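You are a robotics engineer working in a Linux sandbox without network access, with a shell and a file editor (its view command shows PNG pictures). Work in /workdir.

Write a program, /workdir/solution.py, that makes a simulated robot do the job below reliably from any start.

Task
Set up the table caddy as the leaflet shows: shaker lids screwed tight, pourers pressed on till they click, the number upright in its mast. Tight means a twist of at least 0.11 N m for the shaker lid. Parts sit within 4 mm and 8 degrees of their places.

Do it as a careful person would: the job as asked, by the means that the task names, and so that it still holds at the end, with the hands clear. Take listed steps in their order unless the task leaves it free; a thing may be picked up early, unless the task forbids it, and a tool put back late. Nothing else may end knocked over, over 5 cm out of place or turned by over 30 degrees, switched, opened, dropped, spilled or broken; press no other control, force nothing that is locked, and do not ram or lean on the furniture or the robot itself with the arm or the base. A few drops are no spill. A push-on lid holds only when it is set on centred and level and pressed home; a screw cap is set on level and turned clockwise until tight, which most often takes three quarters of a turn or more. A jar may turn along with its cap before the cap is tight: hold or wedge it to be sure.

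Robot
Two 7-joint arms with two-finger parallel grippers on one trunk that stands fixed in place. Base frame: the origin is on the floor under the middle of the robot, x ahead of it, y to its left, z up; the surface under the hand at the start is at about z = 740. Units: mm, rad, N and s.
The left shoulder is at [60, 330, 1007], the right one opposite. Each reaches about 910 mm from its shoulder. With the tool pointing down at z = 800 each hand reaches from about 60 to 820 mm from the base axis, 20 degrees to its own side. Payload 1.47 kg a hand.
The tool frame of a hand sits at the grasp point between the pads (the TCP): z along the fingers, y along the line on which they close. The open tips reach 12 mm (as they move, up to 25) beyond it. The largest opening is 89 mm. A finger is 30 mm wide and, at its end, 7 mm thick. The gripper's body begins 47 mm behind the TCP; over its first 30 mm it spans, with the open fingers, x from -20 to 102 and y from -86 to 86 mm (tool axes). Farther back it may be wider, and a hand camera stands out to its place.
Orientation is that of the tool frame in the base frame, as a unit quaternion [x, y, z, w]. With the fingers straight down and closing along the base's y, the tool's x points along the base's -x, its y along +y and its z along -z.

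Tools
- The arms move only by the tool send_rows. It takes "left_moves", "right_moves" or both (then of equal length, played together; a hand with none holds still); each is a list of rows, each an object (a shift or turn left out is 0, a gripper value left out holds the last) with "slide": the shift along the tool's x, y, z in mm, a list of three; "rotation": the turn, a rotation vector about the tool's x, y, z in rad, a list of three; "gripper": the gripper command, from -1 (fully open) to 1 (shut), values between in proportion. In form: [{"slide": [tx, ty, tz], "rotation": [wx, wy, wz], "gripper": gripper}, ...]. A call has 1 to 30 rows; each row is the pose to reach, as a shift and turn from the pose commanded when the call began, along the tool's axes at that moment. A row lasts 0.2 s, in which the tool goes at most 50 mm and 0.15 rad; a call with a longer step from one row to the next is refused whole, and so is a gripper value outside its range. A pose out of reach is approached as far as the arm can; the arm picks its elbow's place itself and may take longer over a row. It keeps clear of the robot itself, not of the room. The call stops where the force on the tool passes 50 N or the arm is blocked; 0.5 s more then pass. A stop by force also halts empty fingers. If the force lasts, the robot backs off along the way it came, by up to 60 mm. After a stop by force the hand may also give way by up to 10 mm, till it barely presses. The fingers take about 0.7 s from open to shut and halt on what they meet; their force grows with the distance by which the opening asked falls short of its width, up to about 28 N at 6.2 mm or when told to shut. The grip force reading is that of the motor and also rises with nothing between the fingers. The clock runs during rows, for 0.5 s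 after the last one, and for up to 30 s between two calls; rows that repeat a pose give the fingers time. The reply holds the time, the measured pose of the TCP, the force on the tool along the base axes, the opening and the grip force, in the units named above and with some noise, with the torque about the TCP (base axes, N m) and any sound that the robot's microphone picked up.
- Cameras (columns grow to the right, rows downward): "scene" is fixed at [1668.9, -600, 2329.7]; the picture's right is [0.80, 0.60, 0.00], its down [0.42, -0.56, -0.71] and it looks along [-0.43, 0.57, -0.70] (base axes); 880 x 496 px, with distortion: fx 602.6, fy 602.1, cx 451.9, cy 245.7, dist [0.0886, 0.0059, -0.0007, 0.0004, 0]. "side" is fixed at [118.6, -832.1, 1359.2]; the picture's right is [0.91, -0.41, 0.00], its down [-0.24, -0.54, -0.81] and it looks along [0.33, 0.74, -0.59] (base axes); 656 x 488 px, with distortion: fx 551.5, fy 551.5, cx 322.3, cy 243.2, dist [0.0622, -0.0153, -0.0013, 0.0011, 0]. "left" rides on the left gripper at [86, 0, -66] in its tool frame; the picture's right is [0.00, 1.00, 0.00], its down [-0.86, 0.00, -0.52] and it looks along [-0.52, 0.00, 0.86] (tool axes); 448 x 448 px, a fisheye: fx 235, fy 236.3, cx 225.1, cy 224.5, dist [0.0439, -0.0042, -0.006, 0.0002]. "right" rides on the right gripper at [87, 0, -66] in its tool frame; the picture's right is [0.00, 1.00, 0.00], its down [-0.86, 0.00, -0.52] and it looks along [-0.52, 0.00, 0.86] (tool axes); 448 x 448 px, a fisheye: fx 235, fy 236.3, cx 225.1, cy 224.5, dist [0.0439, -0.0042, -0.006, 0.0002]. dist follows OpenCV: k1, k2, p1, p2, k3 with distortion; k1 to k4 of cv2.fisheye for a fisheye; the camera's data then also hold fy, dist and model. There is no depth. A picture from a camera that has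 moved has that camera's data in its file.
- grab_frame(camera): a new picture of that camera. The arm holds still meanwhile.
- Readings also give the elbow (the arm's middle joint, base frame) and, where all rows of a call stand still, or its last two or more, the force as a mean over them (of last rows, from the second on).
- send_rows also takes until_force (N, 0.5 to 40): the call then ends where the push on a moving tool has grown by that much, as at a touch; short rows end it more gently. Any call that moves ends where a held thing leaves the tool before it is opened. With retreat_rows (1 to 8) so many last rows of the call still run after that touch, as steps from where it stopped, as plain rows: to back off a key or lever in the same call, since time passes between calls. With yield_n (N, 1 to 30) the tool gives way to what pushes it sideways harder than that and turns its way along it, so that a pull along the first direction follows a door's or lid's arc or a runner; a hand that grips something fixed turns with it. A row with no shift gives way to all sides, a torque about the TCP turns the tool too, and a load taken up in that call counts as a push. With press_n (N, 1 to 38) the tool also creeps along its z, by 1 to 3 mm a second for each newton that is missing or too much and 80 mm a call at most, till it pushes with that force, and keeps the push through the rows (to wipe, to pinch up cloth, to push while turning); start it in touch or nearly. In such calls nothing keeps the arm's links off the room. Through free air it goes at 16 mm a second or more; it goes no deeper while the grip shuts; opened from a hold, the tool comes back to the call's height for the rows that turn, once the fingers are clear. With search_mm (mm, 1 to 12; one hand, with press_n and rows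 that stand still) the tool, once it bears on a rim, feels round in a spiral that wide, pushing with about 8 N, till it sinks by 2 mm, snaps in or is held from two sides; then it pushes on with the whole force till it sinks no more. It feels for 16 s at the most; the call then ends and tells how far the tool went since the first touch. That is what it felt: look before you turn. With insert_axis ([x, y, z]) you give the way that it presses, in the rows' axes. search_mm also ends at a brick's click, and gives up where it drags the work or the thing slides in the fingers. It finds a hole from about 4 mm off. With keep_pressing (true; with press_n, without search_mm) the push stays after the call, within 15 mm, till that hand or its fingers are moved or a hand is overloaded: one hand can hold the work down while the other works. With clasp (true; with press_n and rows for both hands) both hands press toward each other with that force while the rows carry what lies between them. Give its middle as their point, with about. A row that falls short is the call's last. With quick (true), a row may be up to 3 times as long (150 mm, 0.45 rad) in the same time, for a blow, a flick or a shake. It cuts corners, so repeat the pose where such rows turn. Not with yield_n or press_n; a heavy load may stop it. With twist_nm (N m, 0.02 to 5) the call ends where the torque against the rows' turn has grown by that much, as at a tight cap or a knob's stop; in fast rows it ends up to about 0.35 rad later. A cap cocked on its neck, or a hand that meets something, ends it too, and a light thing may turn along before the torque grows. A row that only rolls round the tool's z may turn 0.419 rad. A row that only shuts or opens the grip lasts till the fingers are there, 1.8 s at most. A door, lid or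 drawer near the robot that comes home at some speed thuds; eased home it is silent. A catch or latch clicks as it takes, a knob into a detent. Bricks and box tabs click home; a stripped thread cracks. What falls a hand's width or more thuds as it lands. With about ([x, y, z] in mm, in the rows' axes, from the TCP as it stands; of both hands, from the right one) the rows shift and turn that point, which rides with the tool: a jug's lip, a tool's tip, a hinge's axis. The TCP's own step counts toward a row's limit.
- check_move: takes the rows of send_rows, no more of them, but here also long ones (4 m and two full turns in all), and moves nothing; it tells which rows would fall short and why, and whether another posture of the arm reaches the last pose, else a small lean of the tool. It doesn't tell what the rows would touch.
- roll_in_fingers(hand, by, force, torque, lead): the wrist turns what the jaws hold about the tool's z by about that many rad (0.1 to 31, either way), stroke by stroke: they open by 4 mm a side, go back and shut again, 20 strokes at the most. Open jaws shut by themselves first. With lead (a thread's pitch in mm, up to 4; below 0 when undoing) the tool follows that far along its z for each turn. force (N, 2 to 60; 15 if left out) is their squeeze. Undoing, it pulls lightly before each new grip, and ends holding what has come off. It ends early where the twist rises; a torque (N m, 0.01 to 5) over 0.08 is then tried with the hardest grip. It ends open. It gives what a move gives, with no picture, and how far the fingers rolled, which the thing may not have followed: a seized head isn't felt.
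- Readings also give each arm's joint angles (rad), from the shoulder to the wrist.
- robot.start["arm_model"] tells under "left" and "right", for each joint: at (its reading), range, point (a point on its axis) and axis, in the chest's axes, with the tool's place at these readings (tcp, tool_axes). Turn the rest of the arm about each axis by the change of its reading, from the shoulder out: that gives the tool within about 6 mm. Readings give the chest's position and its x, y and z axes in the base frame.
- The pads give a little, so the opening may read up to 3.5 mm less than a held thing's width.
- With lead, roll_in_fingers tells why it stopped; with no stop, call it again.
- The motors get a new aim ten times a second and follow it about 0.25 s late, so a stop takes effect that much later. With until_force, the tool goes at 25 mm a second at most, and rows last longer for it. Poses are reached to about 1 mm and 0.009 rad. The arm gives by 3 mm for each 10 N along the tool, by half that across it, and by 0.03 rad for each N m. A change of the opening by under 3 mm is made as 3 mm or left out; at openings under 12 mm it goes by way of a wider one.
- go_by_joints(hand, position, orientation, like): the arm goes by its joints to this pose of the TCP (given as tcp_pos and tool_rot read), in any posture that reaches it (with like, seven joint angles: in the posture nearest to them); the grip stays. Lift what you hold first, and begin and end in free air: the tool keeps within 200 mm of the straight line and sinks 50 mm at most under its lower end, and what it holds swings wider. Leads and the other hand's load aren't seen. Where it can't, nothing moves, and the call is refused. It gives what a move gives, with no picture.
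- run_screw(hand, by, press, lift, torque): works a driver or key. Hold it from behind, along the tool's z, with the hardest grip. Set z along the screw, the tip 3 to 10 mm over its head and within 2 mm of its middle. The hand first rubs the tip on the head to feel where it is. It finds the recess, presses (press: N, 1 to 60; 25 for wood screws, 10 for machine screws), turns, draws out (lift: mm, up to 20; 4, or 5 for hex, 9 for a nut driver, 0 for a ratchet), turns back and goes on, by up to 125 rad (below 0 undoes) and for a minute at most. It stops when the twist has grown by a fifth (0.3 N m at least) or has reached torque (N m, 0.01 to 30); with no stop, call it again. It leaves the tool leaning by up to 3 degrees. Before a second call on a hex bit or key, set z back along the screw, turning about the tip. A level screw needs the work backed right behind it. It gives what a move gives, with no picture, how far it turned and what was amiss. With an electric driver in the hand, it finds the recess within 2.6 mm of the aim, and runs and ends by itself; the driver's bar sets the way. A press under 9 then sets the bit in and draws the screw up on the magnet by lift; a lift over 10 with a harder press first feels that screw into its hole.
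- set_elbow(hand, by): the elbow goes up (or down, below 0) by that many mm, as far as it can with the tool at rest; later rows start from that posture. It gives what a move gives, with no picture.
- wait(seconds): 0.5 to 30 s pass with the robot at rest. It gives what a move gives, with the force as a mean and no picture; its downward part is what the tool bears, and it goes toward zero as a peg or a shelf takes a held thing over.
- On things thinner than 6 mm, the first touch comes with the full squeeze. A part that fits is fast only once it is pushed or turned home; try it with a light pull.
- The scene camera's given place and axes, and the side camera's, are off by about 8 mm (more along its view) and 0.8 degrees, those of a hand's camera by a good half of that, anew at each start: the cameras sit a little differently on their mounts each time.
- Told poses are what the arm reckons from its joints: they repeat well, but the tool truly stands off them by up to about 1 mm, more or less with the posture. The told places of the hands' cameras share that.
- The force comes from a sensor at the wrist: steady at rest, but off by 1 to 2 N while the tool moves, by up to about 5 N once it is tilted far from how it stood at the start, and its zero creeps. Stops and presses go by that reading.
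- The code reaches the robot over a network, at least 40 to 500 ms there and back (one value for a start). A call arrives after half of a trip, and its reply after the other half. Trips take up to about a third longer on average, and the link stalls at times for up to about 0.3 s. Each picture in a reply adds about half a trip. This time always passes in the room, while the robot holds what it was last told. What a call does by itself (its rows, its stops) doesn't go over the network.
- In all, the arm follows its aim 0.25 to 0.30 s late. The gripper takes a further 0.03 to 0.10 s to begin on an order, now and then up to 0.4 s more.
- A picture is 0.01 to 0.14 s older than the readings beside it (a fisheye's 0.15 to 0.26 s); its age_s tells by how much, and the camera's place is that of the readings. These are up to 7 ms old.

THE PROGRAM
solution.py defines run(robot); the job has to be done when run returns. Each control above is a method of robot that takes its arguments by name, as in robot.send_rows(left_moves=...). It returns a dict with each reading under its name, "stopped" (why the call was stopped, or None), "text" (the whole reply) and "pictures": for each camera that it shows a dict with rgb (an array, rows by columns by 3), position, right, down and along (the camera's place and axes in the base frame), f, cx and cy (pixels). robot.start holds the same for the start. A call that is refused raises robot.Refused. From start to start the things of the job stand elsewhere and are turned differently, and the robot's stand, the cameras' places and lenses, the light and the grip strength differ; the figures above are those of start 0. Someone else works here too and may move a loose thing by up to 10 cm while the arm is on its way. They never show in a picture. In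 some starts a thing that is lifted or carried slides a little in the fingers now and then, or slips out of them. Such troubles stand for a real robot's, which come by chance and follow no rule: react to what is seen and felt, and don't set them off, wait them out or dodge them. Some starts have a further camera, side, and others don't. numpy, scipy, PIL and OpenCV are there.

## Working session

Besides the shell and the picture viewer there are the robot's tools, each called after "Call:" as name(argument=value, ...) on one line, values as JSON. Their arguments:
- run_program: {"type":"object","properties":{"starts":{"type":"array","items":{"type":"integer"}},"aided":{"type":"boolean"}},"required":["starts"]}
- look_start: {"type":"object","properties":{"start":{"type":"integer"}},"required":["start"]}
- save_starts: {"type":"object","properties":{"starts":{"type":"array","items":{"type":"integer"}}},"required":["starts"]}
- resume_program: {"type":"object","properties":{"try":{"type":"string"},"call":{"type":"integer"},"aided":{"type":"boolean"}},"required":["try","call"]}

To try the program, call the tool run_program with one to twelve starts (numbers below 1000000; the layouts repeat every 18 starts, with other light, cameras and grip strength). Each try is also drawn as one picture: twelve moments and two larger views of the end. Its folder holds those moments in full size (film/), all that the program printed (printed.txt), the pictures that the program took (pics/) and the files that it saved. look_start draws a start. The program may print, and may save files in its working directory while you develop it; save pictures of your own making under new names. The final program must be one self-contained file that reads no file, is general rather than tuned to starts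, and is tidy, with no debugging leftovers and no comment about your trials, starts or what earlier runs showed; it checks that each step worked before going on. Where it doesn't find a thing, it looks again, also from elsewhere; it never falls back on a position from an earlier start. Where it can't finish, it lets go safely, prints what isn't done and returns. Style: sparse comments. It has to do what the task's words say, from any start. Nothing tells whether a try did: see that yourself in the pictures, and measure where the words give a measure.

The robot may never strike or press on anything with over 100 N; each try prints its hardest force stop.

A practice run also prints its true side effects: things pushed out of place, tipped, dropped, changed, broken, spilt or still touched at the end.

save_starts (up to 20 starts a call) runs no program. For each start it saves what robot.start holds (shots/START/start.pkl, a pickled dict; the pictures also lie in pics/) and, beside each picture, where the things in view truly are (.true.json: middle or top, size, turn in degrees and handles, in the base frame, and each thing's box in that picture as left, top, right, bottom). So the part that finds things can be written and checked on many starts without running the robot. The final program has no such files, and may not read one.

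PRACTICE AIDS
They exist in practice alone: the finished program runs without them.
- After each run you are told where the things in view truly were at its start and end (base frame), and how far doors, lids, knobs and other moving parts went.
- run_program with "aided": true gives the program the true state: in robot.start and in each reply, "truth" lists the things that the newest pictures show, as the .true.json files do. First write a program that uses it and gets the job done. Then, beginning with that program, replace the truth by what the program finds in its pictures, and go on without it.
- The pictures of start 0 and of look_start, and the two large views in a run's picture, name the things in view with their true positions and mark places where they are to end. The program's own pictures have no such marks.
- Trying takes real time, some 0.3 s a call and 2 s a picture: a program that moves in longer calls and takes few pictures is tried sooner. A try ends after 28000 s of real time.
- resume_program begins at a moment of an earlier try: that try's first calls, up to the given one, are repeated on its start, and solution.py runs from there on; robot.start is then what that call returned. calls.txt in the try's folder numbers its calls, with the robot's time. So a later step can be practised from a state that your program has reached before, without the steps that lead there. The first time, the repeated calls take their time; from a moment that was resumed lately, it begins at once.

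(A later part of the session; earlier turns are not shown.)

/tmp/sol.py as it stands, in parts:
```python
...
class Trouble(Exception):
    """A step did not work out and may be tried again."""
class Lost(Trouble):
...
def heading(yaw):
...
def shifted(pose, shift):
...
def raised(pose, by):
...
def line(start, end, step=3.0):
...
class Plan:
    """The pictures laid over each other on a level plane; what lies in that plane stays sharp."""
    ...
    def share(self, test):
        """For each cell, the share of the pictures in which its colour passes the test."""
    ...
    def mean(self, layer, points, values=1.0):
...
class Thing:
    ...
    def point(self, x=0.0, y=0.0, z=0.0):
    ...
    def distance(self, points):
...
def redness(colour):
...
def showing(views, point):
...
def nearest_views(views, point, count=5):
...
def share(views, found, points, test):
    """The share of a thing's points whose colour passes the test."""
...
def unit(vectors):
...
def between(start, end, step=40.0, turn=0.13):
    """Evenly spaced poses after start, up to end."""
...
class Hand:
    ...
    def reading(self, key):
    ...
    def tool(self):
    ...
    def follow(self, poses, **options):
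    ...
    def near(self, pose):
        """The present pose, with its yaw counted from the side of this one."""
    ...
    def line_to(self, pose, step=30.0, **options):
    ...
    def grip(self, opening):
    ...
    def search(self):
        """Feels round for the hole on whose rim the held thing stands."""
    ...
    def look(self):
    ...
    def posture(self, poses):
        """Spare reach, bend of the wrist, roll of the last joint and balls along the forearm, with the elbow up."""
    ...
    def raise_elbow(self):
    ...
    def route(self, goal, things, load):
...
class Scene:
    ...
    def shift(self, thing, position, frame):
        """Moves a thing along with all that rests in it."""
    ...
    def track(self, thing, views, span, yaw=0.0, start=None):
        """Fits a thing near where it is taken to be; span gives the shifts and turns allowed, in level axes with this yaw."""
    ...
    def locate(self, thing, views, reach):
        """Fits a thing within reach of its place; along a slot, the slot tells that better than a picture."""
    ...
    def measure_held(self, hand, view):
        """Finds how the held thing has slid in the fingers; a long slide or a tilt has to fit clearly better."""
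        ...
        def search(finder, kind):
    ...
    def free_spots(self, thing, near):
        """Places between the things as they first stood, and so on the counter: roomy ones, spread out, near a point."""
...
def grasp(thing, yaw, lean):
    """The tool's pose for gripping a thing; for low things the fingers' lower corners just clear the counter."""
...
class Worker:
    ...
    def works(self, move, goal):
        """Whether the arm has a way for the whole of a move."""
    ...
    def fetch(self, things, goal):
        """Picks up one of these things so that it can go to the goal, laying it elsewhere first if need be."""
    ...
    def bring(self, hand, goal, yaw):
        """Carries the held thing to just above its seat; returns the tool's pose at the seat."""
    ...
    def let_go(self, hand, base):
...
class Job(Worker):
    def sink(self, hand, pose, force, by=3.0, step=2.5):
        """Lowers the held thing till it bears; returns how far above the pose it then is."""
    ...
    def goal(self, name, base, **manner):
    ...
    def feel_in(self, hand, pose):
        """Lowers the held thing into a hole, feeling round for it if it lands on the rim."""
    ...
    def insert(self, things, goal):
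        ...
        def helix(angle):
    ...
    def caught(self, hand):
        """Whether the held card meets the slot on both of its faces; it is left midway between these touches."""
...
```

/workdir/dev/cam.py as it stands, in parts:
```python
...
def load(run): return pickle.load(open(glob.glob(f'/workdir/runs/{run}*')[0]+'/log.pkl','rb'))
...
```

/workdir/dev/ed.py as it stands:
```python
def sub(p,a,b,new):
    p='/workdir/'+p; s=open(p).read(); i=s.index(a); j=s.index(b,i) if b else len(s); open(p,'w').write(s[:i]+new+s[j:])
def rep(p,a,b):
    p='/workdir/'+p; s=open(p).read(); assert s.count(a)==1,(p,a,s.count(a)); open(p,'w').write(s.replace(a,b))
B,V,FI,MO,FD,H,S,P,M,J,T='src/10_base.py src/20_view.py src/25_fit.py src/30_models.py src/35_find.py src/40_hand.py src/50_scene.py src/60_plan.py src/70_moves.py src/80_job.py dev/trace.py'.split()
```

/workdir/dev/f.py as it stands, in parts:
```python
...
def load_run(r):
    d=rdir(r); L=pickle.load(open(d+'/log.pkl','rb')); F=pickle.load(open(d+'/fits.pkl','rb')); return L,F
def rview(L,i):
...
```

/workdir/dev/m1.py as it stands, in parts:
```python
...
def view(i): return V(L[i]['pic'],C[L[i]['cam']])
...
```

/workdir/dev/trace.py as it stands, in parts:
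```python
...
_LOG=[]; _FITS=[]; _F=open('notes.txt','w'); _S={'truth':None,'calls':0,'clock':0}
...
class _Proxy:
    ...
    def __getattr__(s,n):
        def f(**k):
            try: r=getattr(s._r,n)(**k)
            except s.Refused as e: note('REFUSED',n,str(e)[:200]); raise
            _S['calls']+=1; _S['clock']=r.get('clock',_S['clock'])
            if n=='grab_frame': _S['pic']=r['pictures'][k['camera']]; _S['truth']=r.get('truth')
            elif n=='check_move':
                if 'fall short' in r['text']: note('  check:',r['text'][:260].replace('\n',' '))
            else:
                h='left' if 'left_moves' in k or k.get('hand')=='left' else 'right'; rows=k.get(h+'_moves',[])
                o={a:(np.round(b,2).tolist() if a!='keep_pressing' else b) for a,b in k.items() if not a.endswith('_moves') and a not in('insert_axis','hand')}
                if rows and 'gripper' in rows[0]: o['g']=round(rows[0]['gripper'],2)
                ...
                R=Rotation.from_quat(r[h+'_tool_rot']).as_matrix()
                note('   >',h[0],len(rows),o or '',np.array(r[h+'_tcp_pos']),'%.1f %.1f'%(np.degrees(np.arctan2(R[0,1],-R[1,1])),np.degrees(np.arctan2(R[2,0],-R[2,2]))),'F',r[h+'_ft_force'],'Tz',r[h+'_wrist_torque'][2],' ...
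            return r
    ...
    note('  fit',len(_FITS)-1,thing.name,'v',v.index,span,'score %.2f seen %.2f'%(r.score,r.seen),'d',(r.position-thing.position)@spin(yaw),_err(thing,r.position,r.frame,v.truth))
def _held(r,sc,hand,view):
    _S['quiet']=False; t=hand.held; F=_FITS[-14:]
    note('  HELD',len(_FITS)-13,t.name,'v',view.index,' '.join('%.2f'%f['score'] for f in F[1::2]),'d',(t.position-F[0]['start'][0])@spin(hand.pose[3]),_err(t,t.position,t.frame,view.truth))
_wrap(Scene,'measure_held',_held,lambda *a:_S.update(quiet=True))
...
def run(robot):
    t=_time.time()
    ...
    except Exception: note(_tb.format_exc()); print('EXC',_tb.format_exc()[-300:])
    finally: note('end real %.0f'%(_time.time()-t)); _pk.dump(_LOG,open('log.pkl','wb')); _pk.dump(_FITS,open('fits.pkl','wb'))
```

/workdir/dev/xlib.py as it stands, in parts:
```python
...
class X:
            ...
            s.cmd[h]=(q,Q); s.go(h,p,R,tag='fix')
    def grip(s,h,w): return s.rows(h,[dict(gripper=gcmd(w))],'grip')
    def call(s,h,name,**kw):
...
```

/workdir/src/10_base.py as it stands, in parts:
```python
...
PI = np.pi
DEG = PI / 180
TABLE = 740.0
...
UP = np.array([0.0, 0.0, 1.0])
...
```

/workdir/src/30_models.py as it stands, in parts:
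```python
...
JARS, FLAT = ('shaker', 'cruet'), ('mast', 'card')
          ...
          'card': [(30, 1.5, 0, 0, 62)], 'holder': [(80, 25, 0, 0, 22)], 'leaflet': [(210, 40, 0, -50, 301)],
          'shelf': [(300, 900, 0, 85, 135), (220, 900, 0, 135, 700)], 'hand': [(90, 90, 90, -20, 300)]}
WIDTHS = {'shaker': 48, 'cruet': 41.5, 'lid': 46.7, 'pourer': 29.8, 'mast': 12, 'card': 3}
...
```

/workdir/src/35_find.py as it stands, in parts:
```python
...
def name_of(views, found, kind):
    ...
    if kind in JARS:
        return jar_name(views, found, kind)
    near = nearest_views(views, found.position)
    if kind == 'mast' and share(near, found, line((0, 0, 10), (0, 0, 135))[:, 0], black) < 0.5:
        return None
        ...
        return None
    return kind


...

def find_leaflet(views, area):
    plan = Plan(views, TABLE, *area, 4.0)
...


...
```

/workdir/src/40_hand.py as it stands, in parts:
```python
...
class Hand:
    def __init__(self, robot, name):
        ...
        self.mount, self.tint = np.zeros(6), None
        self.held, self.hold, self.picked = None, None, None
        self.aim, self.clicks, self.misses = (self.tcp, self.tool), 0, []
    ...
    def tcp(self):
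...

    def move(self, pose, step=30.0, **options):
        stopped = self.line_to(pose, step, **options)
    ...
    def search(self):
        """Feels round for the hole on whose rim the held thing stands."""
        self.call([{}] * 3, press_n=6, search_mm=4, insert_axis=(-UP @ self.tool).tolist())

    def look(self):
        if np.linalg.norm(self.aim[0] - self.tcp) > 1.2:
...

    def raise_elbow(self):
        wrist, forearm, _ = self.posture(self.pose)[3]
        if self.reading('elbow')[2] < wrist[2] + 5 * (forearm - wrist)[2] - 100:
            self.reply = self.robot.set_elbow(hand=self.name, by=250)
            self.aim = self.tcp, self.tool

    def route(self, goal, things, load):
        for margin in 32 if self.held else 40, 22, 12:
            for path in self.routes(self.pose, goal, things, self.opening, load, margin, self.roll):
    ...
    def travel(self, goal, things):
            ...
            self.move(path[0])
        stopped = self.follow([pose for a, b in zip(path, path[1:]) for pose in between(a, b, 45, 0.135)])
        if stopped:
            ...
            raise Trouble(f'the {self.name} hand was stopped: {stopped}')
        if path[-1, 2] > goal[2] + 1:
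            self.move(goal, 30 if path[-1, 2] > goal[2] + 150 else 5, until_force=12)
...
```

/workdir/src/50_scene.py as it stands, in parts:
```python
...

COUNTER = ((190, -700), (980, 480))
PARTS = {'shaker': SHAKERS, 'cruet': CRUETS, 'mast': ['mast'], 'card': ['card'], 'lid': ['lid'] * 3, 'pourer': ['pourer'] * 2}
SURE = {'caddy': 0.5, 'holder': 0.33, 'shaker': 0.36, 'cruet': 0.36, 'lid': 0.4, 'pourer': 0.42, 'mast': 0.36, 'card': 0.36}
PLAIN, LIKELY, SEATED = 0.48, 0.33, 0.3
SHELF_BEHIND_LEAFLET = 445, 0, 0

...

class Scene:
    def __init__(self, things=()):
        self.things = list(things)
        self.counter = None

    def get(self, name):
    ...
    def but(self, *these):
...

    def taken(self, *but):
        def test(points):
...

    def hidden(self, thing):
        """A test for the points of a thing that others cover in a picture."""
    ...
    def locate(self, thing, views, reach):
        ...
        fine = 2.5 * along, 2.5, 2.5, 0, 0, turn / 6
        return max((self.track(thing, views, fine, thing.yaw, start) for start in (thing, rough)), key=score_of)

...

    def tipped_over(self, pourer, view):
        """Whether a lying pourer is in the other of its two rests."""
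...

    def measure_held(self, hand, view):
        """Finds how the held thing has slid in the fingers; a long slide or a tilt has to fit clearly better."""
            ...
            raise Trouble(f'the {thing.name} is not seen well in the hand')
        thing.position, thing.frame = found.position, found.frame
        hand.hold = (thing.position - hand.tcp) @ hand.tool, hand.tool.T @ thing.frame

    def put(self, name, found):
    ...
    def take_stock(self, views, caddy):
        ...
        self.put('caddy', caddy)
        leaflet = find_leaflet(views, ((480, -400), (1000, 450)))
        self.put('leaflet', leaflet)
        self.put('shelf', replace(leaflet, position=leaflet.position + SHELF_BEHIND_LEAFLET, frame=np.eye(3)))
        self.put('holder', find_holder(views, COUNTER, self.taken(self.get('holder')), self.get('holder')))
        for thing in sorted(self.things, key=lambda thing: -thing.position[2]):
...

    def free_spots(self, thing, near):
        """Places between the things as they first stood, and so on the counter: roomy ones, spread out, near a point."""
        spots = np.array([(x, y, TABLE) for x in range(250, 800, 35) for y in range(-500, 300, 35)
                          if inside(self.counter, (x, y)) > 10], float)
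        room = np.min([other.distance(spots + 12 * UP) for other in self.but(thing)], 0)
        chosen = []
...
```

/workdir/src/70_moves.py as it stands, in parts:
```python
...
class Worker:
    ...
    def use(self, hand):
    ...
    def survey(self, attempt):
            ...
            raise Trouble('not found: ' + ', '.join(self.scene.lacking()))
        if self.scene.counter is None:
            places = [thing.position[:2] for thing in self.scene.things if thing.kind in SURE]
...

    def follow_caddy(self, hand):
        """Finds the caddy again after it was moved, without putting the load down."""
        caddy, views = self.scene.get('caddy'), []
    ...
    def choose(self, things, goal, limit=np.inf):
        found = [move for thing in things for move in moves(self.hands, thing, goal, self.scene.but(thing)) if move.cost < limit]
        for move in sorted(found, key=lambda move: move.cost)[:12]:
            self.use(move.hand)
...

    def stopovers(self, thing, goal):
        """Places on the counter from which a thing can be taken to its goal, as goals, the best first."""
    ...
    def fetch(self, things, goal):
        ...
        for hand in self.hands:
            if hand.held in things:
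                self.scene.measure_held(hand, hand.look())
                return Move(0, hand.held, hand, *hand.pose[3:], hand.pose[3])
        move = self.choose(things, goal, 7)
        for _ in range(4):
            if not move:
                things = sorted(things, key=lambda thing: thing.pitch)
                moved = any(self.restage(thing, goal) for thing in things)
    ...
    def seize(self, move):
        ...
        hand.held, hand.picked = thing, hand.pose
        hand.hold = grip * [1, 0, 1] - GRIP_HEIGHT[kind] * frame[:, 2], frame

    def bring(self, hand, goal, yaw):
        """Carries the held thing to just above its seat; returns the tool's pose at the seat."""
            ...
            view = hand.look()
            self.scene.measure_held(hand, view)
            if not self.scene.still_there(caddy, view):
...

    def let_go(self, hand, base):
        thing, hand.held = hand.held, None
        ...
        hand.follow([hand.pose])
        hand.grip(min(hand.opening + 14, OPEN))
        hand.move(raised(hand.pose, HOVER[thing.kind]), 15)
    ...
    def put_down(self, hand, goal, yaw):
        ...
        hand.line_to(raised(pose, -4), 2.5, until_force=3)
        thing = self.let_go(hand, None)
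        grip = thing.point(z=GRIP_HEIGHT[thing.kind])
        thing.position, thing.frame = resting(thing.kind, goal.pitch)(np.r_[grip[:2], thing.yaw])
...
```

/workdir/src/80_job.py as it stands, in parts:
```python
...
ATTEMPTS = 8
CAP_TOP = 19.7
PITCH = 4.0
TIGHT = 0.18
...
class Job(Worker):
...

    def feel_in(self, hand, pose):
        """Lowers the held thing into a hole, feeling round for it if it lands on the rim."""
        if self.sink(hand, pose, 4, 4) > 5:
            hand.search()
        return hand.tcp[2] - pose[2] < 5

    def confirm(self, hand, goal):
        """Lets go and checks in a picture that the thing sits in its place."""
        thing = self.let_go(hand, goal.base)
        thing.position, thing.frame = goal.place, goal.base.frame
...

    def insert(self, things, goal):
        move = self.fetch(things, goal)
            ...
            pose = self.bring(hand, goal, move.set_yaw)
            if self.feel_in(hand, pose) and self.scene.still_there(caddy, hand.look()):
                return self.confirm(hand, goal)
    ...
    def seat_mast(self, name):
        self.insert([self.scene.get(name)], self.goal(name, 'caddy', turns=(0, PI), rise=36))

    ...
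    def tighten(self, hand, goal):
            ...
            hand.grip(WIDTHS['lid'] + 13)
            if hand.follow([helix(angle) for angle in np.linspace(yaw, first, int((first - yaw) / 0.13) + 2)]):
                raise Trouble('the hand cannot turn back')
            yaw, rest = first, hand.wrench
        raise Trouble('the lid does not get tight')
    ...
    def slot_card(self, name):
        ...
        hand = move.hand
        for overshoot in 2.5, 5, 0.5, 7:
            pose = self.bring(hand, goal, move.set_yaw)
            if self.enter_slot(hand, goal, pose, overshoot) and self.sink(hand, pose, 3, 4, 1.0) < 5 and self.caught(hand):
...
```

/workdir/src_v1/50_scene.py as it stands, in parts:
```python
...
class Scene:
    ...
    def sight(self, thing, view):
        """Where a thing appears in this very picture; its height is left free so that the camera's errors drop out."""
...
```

```bash
cd /workdir && cp -r src src_v5 && cd dev && cat > /tmp/e.py <<'E'
from ed import *
# counter corner, cabinet, shelf
rep(FD,'def find_leaflet(views, area):','''def find_corner(views, area):
    """The counter's near right corner."""
    plan = Plan(views, TABLE, *area, 4.0)
    x, y = plan.points[0, :, 0], plan.points[:, 0, 1]
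    front = x[np.argmax(plan.edges.real[y > -450].mean(0) * (x < 560))]
    end = y[np.argmin(plan.edges.real[:, (x > front) & (x < front + 350)].mean(1) * (y < -450))]
    return np.array([front, end, TABLE])


def find_leaflet(views, area):''')
rep(MO,"""'shelf': [(300, 900, 0, 85, 135), (220, 900, 0, 135, 700)], 'hand': [(90, 90, 90, -20, 300)]}""",
"""'shelf': [(300, 900, 0, 85, 135), (220, 900, 0, 135, 700)], 'cabinet': [(225, 350, 0, -50, 190)],
          'hand': [(90, 90, 90, -20, 300)]}""")
sub(S,'SHELF_BEHIND_LEAFLET = ','class Scene','''FROM_CORNER = {'shelf': (810, 550, 0), 'cabinet': (-220, -370, 0)}
WORK_AREA = 490, 1000


''')
rep(S,'self.counter = None','self.corner = None')
rep(S,'COUNTER = ((190, -700), (980, 480))','COUNTER = ((190, -720), (980, 480))')
sub(S,'    def taken(self','    def hidden','''    def inland(self, points):
        """How far points lie within this job's part of the counter."""
        offset = (points - self.corner)[..., :2]
        return np.minimum(offset, WORK_AREA - offset).min(-1)

    def taken(self, *but):
        def test(points):
            low = points * [1, 1, 0] + (TABLE + 10) * UP
            return (np.min([thing.distance(low) for thing in self.but(*but)], 0) < 8) | (self.inland(low) < -5)
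        return test

''')
sub(S,"        leaflet = find_leaflet(","        self.put('holder'",'''        if not later:
            self.corner = find_corner(views, COUNTER)
            self.things += [Thing(name, name, self.corner + place, np.eye(3)) for name, place in FROM_CORNER.items()]
            self.put('leaflet', find_leaflet(views, ((480, -400), (1000, 450))))
''')
sub(S,'    def free_spots','        room = np.min','''    def free_spots(self, thing, near):
        """Roomy places on the counter, spread out, near a point."""
        spots = self.corner + [(x, y, 0) for x in range(70, 400, 35) for y in range(70, 850, 35)]
''')
sub(M,'        if self.scene.counter is None','\n    def follow_caddy','')
# card colour
sub(FD,"    near = nearest_views(views, found.position)\n    if kind == 'mast'","    return kind\n",'''    if kind == 'mast':
        post = line((0, 0, 10), (0, 0, 135))[:, 0]
        return kind if share(nearest_views(views, found.position), found, post, black) > 0.5 else None
    if kind == 'card':
        def face(view):
            eye = (view.eye - found.position) @ found.frame
            return abs(eye[1]) / (eye @ eye)

        facing_it, band = sorted(showing(views, found.position), key=face)[-3:], line((-26, 0, 55), (26, 0, 55))[:, 0]
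        return kind if share(facing_it, found, band, lambda colour: redness(colour) > 0.2) > 0.2 else None
''')
# elbow
sub(H,'    def raise_elbow','    def route(','''    def raise_elbow(self):
        wrist, forearm, _ = self.posture(self.pose)[3]
        sag = wrist[2] + 5 * (forearm - wrist)[2] - self.reading('elbow')[2]
        if sag > 90:
            self.reply = self.robot.set_elbow(hand=self.name, by=float(min(sag - 30, 250)))
            self.aim = self.tcp, self.tool

''')
sub(H,'        stopped = self.follow([pose for a, b in zip(path, path[1:])','        if path[-1, 2] > goal[2] + 1','''        steps = [pose for a, b in zip(path, path[1:]) for pose in between(a, b, 45, 0.135)]
        for leg in np.array_split(steps, 1 + int(np.abs(np.diff(path[:, 3:], axis=0)).sum())):
            self.expect_free(self.follow(leg), goal)
            self.raise_elbow()
''')
sub(H,'    def move(self','    def grip(','''    def expect_free(self, stopped, goal):
        if stopped:
            self.misses.append(goal)
            raise Trouble(f'the {self.name} hand was stopped: {stopped}')

    def move(self, pose, step=30.0, **options):
        self.expect_free(self.line_to(pose, step, **options), pose)

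''')
rep(H,"insert_axis=(-UP @ self.tool).tolist())\n","insert_axis=(-UP @ self.tool).tolist())\n        self.line_to(raised(self.pose, -3), 0.7, until_force=1)\n")
rep(H,"self.held, self.hold, self.picked = None, None, None","self.held, self.hold, self.first_hold, self.picked = None, None, None, None")
rep(M,"hand.hold = grip * [1, 0, 1]","hand.hold = hand.first_hold = grip * [1, 0, 1]")
# measuring
sub(S,'        return max((self.track(thing, views, fine','    def tipped_over','''        fits = [self.track(thing, views, fine, thing.yaw, start) for start in (thing, rough)]
        return replace(max(fits, key=score_of), seen=fits[0].seen)

    def measure(self, thing, views, reach=12, lenient=False):
        """Corrects a thing's place, unless too little of it is in sight."""
        found = self.locate(thing, views, reach)
        if found.seen < 0.1:
            return
        lenient = lenient or np.linalg.norm((found.position - thing.position)[:2]) < 2.5
        if found.score < SURE[thing.kind] * (0.75 if lenient else 1):
            raise Lost(thing)
        self.shift(thing, np.r_[found.position[:2], thing.position[2]], found.frame)

''')
sub(S,'    def measure_held','        thing.position, thing.frame = found.position, found.frame\n        hand.hold','''    def measure_held(self, hand, view, doubt=0.0):
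        """Finds how the held thing lies in the fingers; a slide has to fit better than none by the doubt."""
        thing, yaw, fits = hand.held, hand.pose[3], []
        unslid = replace(thing, position=hand.tcp + hand.tool @ hand.first_hold[0], frame=hand.tool @ hand.first_hold[1])
        from_above = abs(unit(unslid.position - view.eye)[2]) > 0.4
        in_depth = from_above and thing.kind not in FLAT
        for drop, tip, reach in [(0, 0, 0.2), *product((-7, 7, 22), (0, 8), [1])]:
            start = replace(unslid, position=unslid.position - drop * UP)
            rough = self.track(thing, [view], np.multiply(reach, (6 * in_depth, 0, 8, 0, tip, 0)), yaw, start)
            found = self.track(thing, [view], (1.5 * in_depth, 2 * from_above, 1.5, 0, tip / 4, 0), yaw, rough)
            fits.append((found.score - doubt * bool(drop) - 0.1 * bool(tip) - 0.04 * (drop > 15), found))
        _, found = max(fits, key=lambda entry: entry[0])
        if max(found.score for _, found in fits) < SURE[thing.kind] - 0.06:
            raise Trouble(f'the {thing.name} is not seen well in the hand')
''')
rep(M,'''            if hand.held in things:
                self.scene.measure_held(hand, hand.look())
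''','''            if hand.held in things:
''')
rep(M,'def bring(self, hand, goal, yaw):','def bring(self, hand, goal, yaw, doubt):')
rep(M,'self.scene.measure_held(hand, view)','self.scene.measure_held(hand, view, doubt)')
sub(M,'        for move in sorted(found, key=lambda move: move.cost)[:12]:','    def stopovers','''        found = sorted(found, key=lambda move: move.cost)[:12]
        for move in found:
            self.use(move.hand)
            if self.works(move, goal):
                return move
        for move in found[:1]:
            move.hand.misses.append(grasp(move.thing, move.yaw, move.lean))
        return None

''')
sub(M,'    def let_go','        hand.grip(min(hand.opening + 14','''    def let_go(self, hand, base, press=0.0):
        thing, hand.held = hand.held, None
        thing.base = base
        hand.follow([raised(hand.pose, -press)])
''')
rep(M,"thing = self.let_go(hand, None)\n        grip","thing = self.let_go(hand, None, 1.5)\n        grip")
# job
sub(J,'    def feel_in','    def confirm','''    def feel_in(self, hand, pose):
        """Lowers the held thing into a hole, feeling round for it if it lands on the rim."""
        mast = hand.held.kind == 'mast'
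        if self.sink(hand, pose, 4, 20 if mast else 4) > 5:
            hand.search()
        # How high the mast sits in the fingers is hard to see, so its socket is felt.
        return hand.tcp[2] - pose[2] < 18 and self.caught(hand) if mast else hand.tcp[2] - pose[2] < 5

''')
sub(J,'    def insert(','            if self.feel_in','''    def insert(self, things, goal, offsets=(0, 0, 0, 0)):
        move = self.fetch(things, goal)
        hand, caddy = move.hand, self.scene.get('caddy')
        for doubt, offset in zip(DOUBTS, offsets):
            pose = self.bring(hand, goal, move.set_yaw, doubt + 0.12 * (move.thing.kind == 'mast' and doubt > 0))
            if offset:
                pose = shifted(pose, offset * heading(pose[3]))
                hand.move(raised(pose, goal.rise))
''')
rep(J,"turns=(0, PI), rise=36))","turns=(0, PI), rise=36), (0, 0, 7, -7))")
rep(J,'''        for _ in range(4):
            pose = self.bring(hand, goal, move.set_yaw)
            if 2 <''','''        for doubt in DOUBTS:
            pose = self.bring(hand, goal, move.set_yaw, doubt)
            if 2 <''')
rep(J,'''        for overshoot in 2.5, 5, 0.5, 7:
            pose = self.bring(hand, goal, move.set_yaw)''','''        for doubt, overshoot in zip(DOUBTS, (2.5, 5, 0.5, 7)):
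            pose = self.bring(hand, goal, move.set_yaw, doubt / 2)''')
rep(J,'CAP_TOP = 19.7\n','DOUBTS = 0.14, 0.0, 0.07, 0.14\nCAP_TOP = 19.7\n')
sub(J,'            if hand.follow([helix(angle) for angle in np.linspace(yaw, first',"            yaw, rest = first",'''            while hand.follow([helix(angle) for angle in np.linspace(here, first, int(abs(first - here) / 0.13) + 2)]):
                here = hand.near(helix(last + 1))[3]
                first = here - 20 * DEG
                if first < last + 25 * DEG:
                    raise Trouble('the hand cannot turn back')
''')
rep(T,'def _held(r,sc,hand,view):','def _held(r,sc,hand,view,doubt=0):')
rep(T,"(t.position-F[0]['start'][0])@spin","(t.position-hand.tcp-hand.tool@hand.first_hold[0])@spin")
rep(T,"_pk.dump(_LOG,open('log.pkl','wb'));","[_pk.dump(_LOG[i:i+55],open(f'log{i//55}.pkl','wb')) for i in range(0,len(_LOG),55)];")
rep(T,"'j67',r[h+'_joint angles'][5:]","'j67',r[h+'_joint angles'][5:],'el',round(r[h+'_elbow'][2])")
rep('dev/f.py',"L=pickle.load(open(d+'/log.pkl','rb'))","L=sum((pickle.load(open(f,'rb')) for f in sorted(glob.glob(d+'/log*.pkl'))),[])")
E
python3 /tmp/e.py 2>&1 || PYTHONPATH=. python3 /tmp/e.py; cat t_stock.py; cat x4.py | head -50
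```

```text
Traceback (most recent call last):
  File "/tmp/e.py", line 1, in <module>
    from ed import *
ModuleNotFoundError: No module named 'ed'
from setlib import *
def report(sc,T):
    return ' '.join(f"{t.name[:4]}{'*' if t.base else ''}:{err(T,t.name,t.kind,t)}" for t in sc.things if t.kind in PARTS)
acc=Scene.accept
def accept(s,options,least):
    n=len(s.things); acc(s,options,least); s.sc=getattr(s,'sc',[])+[f'{t.name[:4]} {sc:.2f}' for sc,t in options if t in s.things[n:]]
Scene.accept=accept
for k in sys.argv[1:]:
    t0=time.time(); sc=Scene()
    if k in SETS:
        vs,T=getset(k); h=[t for t in T if t['name']=='number holder'][0]; sc.things=[Thing('holder','holder',np.r_[h['centre'][:2],TABLE]+40*heading(np.float64(1)),spin(np.radians(h['yaw']+10)))]
    else: vs,T=survey(int(k))
    sc.take_stock(vs,fit(vs,caddy_shape,standing(TABLE),find_caddy(vs,COUNTER),(6,6,3*DEG)))
    h=[t for t in T if t['name']=='number holder'][0]
    r=report(sc,T)
    print(k,'hold %.1f'%np.linalg.norm(sc.get('holder').position[:2]-h['centre'][:2]),'LACK',sc.lacking(),r if k in SETS else [x for x in r.split() if 'OK' not in x],'\n    ',' '.join(x for x in sc.sc if k in SETS or float(x[-4:])<.5),'%.0fs'%(time.time()-t0),flush=True)
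np.set_printoptions(precision=1,suppress=True,linewidth=200)
def run(robot):
    job=Job(robot); L,h=job.hands
    job.scene.things=[]
    def st(tag): print(tag,h.tcp.round(),np.degrees(h.pose[3:]).round(),'el',h.reading('elbow').round(),h.reading('joint angles'),'spare %.0f'%h.posture(h.pose)[0],h.reply['clock'])
    job.use(h)
    for p in (360,-46,985,0,10),(390,-60,1030,30,15),(390,-210,1000,100,10),(400,-330,1030,0,20),(390,-300,1000,-80,10),(350,-360,1010,-135,0):
        job.go(h,np.array(p)*[1,1,1,DEG,DEG]); st('s')
    goal=np.array([357,-404,870,99*DEG,62*DEG])
    path=h.routes(h.pose,goal,job.obstacles(h),50,None,40,h.roll)[0]
    P=[pose for a, b in zip(path, path[1:]) for pose in between(a, b, 45, 0.135)]
    for k in range(0,len(P),4):
        s=h.follow(P[k:k+4]); st('p')
        if s: print(s); break
    for c in 'scene','side':
        try: cv2.imwrite(c+'.png',robot.grab_frame(camera=c)['pictures'][c]['rgb'][...,::-1])
        except Exception as e: print(e)
    h.reply=robot.set_elbow(hand='right',by=200); st('up'); print(h.reply['text'][:200])
    h.aim=h.tcp,h.tool
    job.attempt(job.go,h,np.array([350,-360,1010,-135*DEG,0])); st('back')
    h.reply=robot.set_elbow(hand='right',by=200); st('up')
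    for k in range(0,len(P),4):
        s=h.follow(P[k:k+4]); st('p')
        if s: print(s); break
```

```bash
cd /workdir && wc -l src/* && cat src/10_base.py src/50_scene.py
```

```text
   72 src/10_base.py
  141 src/20_view.py
   79 src/25_fit.py
  202 src/30_models.py
  237 src/35_find.py
  280 src/40_hand.py
  195 src/50_scene.py
  153 src/60_plan.py
  242 src/70_moves.py
  318 src/80_job.py
 1919 total
"""Sets up the table caddy: shakers, lids, cruets, pourers, mast and number card.

Lengths are in mm, angles in rad.  A tool pose is (x, y, z, yaw, lean): yaw is the way in which the
hand camera stands out and lean tips the fingers toward that side.  The jaws close level, unless a
sixth value banks the tool.
"""
from dataclasses import dataclass, replace
from itertools import product

import cv2
import numpy as np
from scipy import ndimage
from scipy.optimize import least_squares
from scipy.spatial.transform import Rotation

PI = np.pi
DEG = PI / 180
TABLE = 740.0
OPEN = 88.8
UP = np.array([0.0, 0.0, 1.0])
YAWS = np.arange(-180, 180, 10) * DEG


class Trouble(Exception):
    """A step did not work out and may be tried again."""


class Lost(Trouble):
    def __init__(self, thing):
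        super().__init__(f'the {thing.name} is not where it was')


def wrap(angle, period=2 * PI):
    return (angle + period / 2) % period - period / 2


def heading(yaw):
    return np.stack([np.cos(yaw), np.sin(yaw), np.zeros_like(yaw)], -1)


def axes(yaw, lean=0.0, bank=0.0):
    """Tool axes as columns; works on arrays too."""
    yaw, lean, bank = (np.asarray(angle, float)[..., None] for angle in np.broadcast_arrays(yaw, lean, bank))
    ahead, right = heading(yaw[..., 0]), heading(yaw[..., 0] - PI / 2)
    right, up = np.cos(bank) * right - np.sin(bank) * UP, np.cos(bank) * UP + np.sin(bank) * right
    return np.stack([np.cos(lean) * ahead + np.sin(lean) * up, right, np.sin(lean) * ahead - np.cos(lean) * up], -1)


def tool_of(poses):
    return axes(*np.moveaxis(poses[..., 3:], -1, 0))


def angles_of(tool):
    return np.array([np.arctan2(tool[0, 1], -tool[1, 1]), np.arctan2(tool[2, 0], -tool[2, 2]), -np.arcsin(tool[2, 1])])


def spin(yaw):
    return np.stack([heading(yaw), heading(yaw + PI / 2), UP], -1)


def shifted(pose, shift):
    return np.concatenate([pose[..., :3] + shift, pose[..., 3:]], -1)


def raised(pose, by):
    return shifted(pose, by * UP)


def canted(pose, pivot, way, angle):
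    """The pose tipped about a pivot toward a level direction."""
    turn = Rotation.from_rotvec(np.cross(UP, way) * angle).as_matrix()
    return np.r_[pivot + turn @ (pose[:3] - pivot), angles_of(turn @ tool_of(pose))]


# ---------------------------------------------------------------- what stands where

COUNTER = ((190, -720), (980, 480))
PARTS = {'shaker': SHAKERS, 'cruet': CRUETS, 'mast': ['mast'], 'card': ['card'], 'lid': ['lid'] * 3, 'pourer': ['pourer'] * 2}
SURE = {'caddy': 0.5, 'holder': 0.33, 'shaker': 0.36, 'cruet': 0.36, 'lid': 0.4, 'pourer': 0.42, 'mast': 0.36, 'card': 0.36}
PLAIN, LIKELY, SEATED = 0.48, 0.33, 0.3
FROM_CORNER = {'shelf': (810, 550, 0), 'cabinet': (-220, -370, 0)}
WORK_AREA = 490, 1000


class Scene:
    def __init__(self, things=()):
        self.things = list(things)
        self.corner = None

    def get(self, name):
        return next((thing for thing in self.things if thing.name == name), None)

    def loose(self, kind):
        return [thing for thing in self.things if thing.kind == kind and thing.base is None]

    def on(self, base):
        return [thing for thing in self.things if thing.base is base]

    def but(self, *these):
        return [thing for thing in self.things if thing not in these]

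    def shift(self, thing, position, frame):
        """Moves a thing along with all that rests in it."""
        turn = frame @ thing.frame.T
        for other in self.on(thing):
            self.shift(other, position + turn @ (other.position - thing.position), turn @ other.frame)
        thing.position, thing.frame = position, frame

    def inland(self, points):
        """How far points lie within this job's part of the counter."""
        offset = (points - self.corner)[..., :2]
        return np.minimum(offset, WORK_AREA - offset).min(-1)

    def taken(self, *but):
        def test(points):
            low = points * [1, 1, 0] + (TABLE + 10) * UP
            return (np.min([thing.distance(low) for thing in self.but(*but)], 0) < 8) | (self.inland(low) < -5)
        return test

    def hidden(self, thing):
        """A test for the points of a thing that others cover in a picture."""
        def test(points, view):
            rays = points[:, None] + unit(view.eye - points)[:, None] * np.arange(8, 190, 4.0)[:, None]
            covered = np.zeros(len(points), bool)
            for other in self.but(thing):
                if other.distance(rays[::6, ::4]).min() < 30:
                    covered |= (other.distance(rays) < 1.5).any(1)
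            return covered
        return test

    def track(self, thing, views, span, yaw=0.0, start=None):
        """Fits a thing near where it is taken to be; span gives the shifts and turns allowed, in level axes with this yaw."""
        ways, basis, start = np.flatnonzero(span), spin(yaw), start or thing
        pivot = start.position + start.frame[:, 2] * GRIP_HEIGHT.get(thing.kind, 0)

        def pose(values):
            six = np.zeros(6)
            six[ways] = values
            turn = Rotation.from_rotvec(basis @ six[3:]).as_matrix()
            return pivot + basis @ six[:3] + turn @ (start.position - pivot), turn @ start.frame

        span = (np.array(span) * [1, 1, 1, DEG, DEG, DEG])[ways]
        if thing.kind == 'lid' and not thing.pitch and ways[-1] == 5:
            return fit_lid(views, pose, np.zeros(len(ways) - 1), span[:-1], self.hidden(thing))
        return fit(views, shape_of(thing.kind, thing.pitch), pose, np.zeros(len(ways)), span, self.hidden(thing))

    def locate(self, thing, views, reach):
        """Fits a thing within reach of its place; along a slot, the slot tells that better than a picture."""
        turn = 12 if thing.lying else 0 if thing.pitch or thing.kind in (*JARS, 'pourer') else 6 if thing.kind in PARTS else 4
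        along = not (thing.kind in FLAT and thing.base)
        rough = self.track(thing, views, (reach * along, reach, 0, 0, 0, turn), thing.yaw)
        # Leaving the height free takes up what is left of the camera's error.
        fine = 2.5 * along, 2.5, 2.5, 0, 0, turn / 6
        fits = [self.track(thing, views, fine, thing.yaw, start) for start in (thing, rough)]
        return replace(max(fits, key=score_of), seen=fits[0].seen)

    def measure(self, thing, views, reach=12, lenient=False):
        """Corrects a thing's place, unless too little of it is in sight."""
        found = self.locate(thing, views, reach)
        if found.seen < 0.1:
            return
        lenient = lenient or np.linalg.norm((found.position - thing.position)[:2]) < 2.5
        if found.score < SURE[thing.kind] * (0.75 if lenient else 1):
            raise Lost(thing)
        self.shift(thing, np.r_[found.position[:2], thing.position[2]], found.frame)

    def tipped_over(self, pourer, view):
        """Whether a lying pourer is in the other of its two rests."""
        place = np.r_[pourer.point(z=GRIP_HEIGHT['pourer'])[:2], pourer.yaw]
        other = Thing('pourer', 'pourer', *resting('pourer', 116 if pourer.pitch == 90 else 90)(place))
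        return Scene(self.but(pourer)).locate(other, [view], 12).score > self.locate(pourer, [view], 3).score + 0.03

    def still_there(self, thing, view):
        try:
            self.measure(thing, [view])
        except Lost:
            return False
        return True

    def measure_held(self, hand, view, doubt=0.0):
        """Finds how the held thing lies in the fingers; a slide has to fit better than none by the doubt."""
        thing, yaw, fits = hand.held, hand.pose[3], []
        unslid = replace(thing, position=hand.tcp + hand.tool @ hand.first_hold[0], frame=hand.tool @ hand.first_hold[1])
        from_above = abs(unit(unslid.position - view.eye)[2]) > 0.4
        in_depth = from_above and thing.kind not in FLAT
        for drop, tip, reach in [(0, 0, 0.2), *product((-7, 7, 22), (0, 8), [1])]:
            start = replace(unslid, position=unslid.position - drop * UP)
            rough = self.track(thing, [view], np.multiply(reach, (6 * in_depth, 0, 8, 0, tip, 0)), yaw, start)
            found = self.track(thing, [view], (1.5 * in_depth, 2 * from_above, 1.5, 0, tip / 4, 0), yaw, rough)
            fits.append((found.score - doubt * bool(drop) - 0.1 * bool(tip) - 0.04 * (drop > 15), found))
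        _, found = max(fits, key=lambda entry: entry[0])
        if max(found.score for _, found in fits) < SURE[thing.kind] - 0.06:
            raise Trouble(f'the {thing.name} is not seen well in the hand')
        thing.position, thing.frame = found.position, found.frame
        hand.hold = (thing.position - hand.tcp) @ hand.tool, hand.tool.T @ thing.frame

    def put(self, name, found):
        if not self.get(name):
            self.things.append(Thing(name, name, found.position, found.frame))
        self.shift(self.get(name), found.position, found.frame)

    def shown(self, thing, views):
        """How well the pictures show a thing in its seat."""
        near = nearest_views(views, thing.point(z=GRIP_HEIGHT[thing.kind]), 4)
        turn = 0 if thing.kind in (*JARS, 'pourer') else 4
        found = self.track(thing, near, (4, 4, 4 * (thing.kind == 'lid'), 0, 0, turn))
        return 0.0 if thing.kind == 'card' and len(views) > 1 and not name_of(views, found, 'card') else found.score

    def in_seats(self, name, kind, views):
        """A part as it would sit in each of its empty seats, with how well that fits; an empty well looks a bit like a jar."""
        for base, foot in SEATS[name].items():
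            base = self.get(base)
            if base and name not in [thing.name for thing in self.on(base)] and base.base is not self.get('holder'):
                thing = Thing(name, kind, base.point(*foot), base.frame, base)
                yield self.shown(thing, views) - 0.1 * (kind in JARS), thing

    def lacking(self):
        names = [name for names in PARTS.values() for name in names]
        for thing in self.things:
            if thing.kind in PARTS:
                names.remove(thing.name)
        return names

    def accept(self, options, least):
        """Adds the best of these scored things, as far as they are lacking and their place is free."""
        for score, thing in sorted(options, key=lambda option: -option[0]):
            if score > least and thing.name in self.lacking() and thing not in self.things:
                if thing.base or not self.taken()(thing.point(z=GRIP_HEIGHT[thing.kind])):
                    self.things.append(thing)

    def take_stock(self, views, caddy):
        """Finds all things anew: first those that are plain to see, then the doubtful and, on a later look, the fallen."""
        later = bool(self.things)
        self.things = [thing for thing in self.things if thing.base or thing.kind not in PARTS]
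        self.put('caddy', caddy)
        if not later:
            self.corner = find_corner(views, COUNTER)
            self.things += [Thing(name, name, self.corner + place, np.eye(3)) for name, place in FROM_CORNER.items()]
            self.put('leaflet', find_leaflet(views, ((480, -400), (1000, 450))))
        self.put('holder', find_holder(views, COUNTER, self.taken(self.get('holder')), self.get('holder')))
        for thing in sorted(self.things, key=lambda thing: -thing.position[2]):
            if thing.base and not thing.base.closed and not self.on(thing) and self.shown(thing, views) < SEATED:
                self.things.remove(thing)

        def search(finder, kind):
            return [(found.score, Thing(name, kind, found.position, found.frame))
                    for name, found in finder(views, COUNTER, kind, self.taken())]

        options = {kind: [] for kind in PARTS}
        for least, (kind, names) in product((PLAIN, LIKELY), PARTS.items()):
            wanted = set(names) & set(self.lacking())
            if wanted and least == PLAIN:
                options[kind] += [] if kind in FLAT else search(find_loose, kind)
                options[kind] += [option for name in wanted for option in self.in_seats(name, kind, views)]
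            elif wanted and later and kind != 'pourer':
                options[kind] += search(find_fallen, kind)
            self.accept(options[kind], least)

    def free_spots(self, thing, near):
        """Roomy places on the counter, spread out, near a point."""
        spots = self.corner + [(x, y, 0) for x in range(70, 400, 35) for y in range(70, 850, 35)]
        room = np.min([other.distance(spots + 12 * UP) for other in self.but(thing)], 0)
        chosen = []
        for index in np.argsort(np.linalg.norm(spots - near, axis=1) / 8 - np.minimum(room, 100)):
            if room[index] > 42 and len(chosen) < 12 and all(np.linalg.norm(spots[index] - spot) > 60 for spot in chosen):
                chosen.append(spots[index])
        return chosen
```

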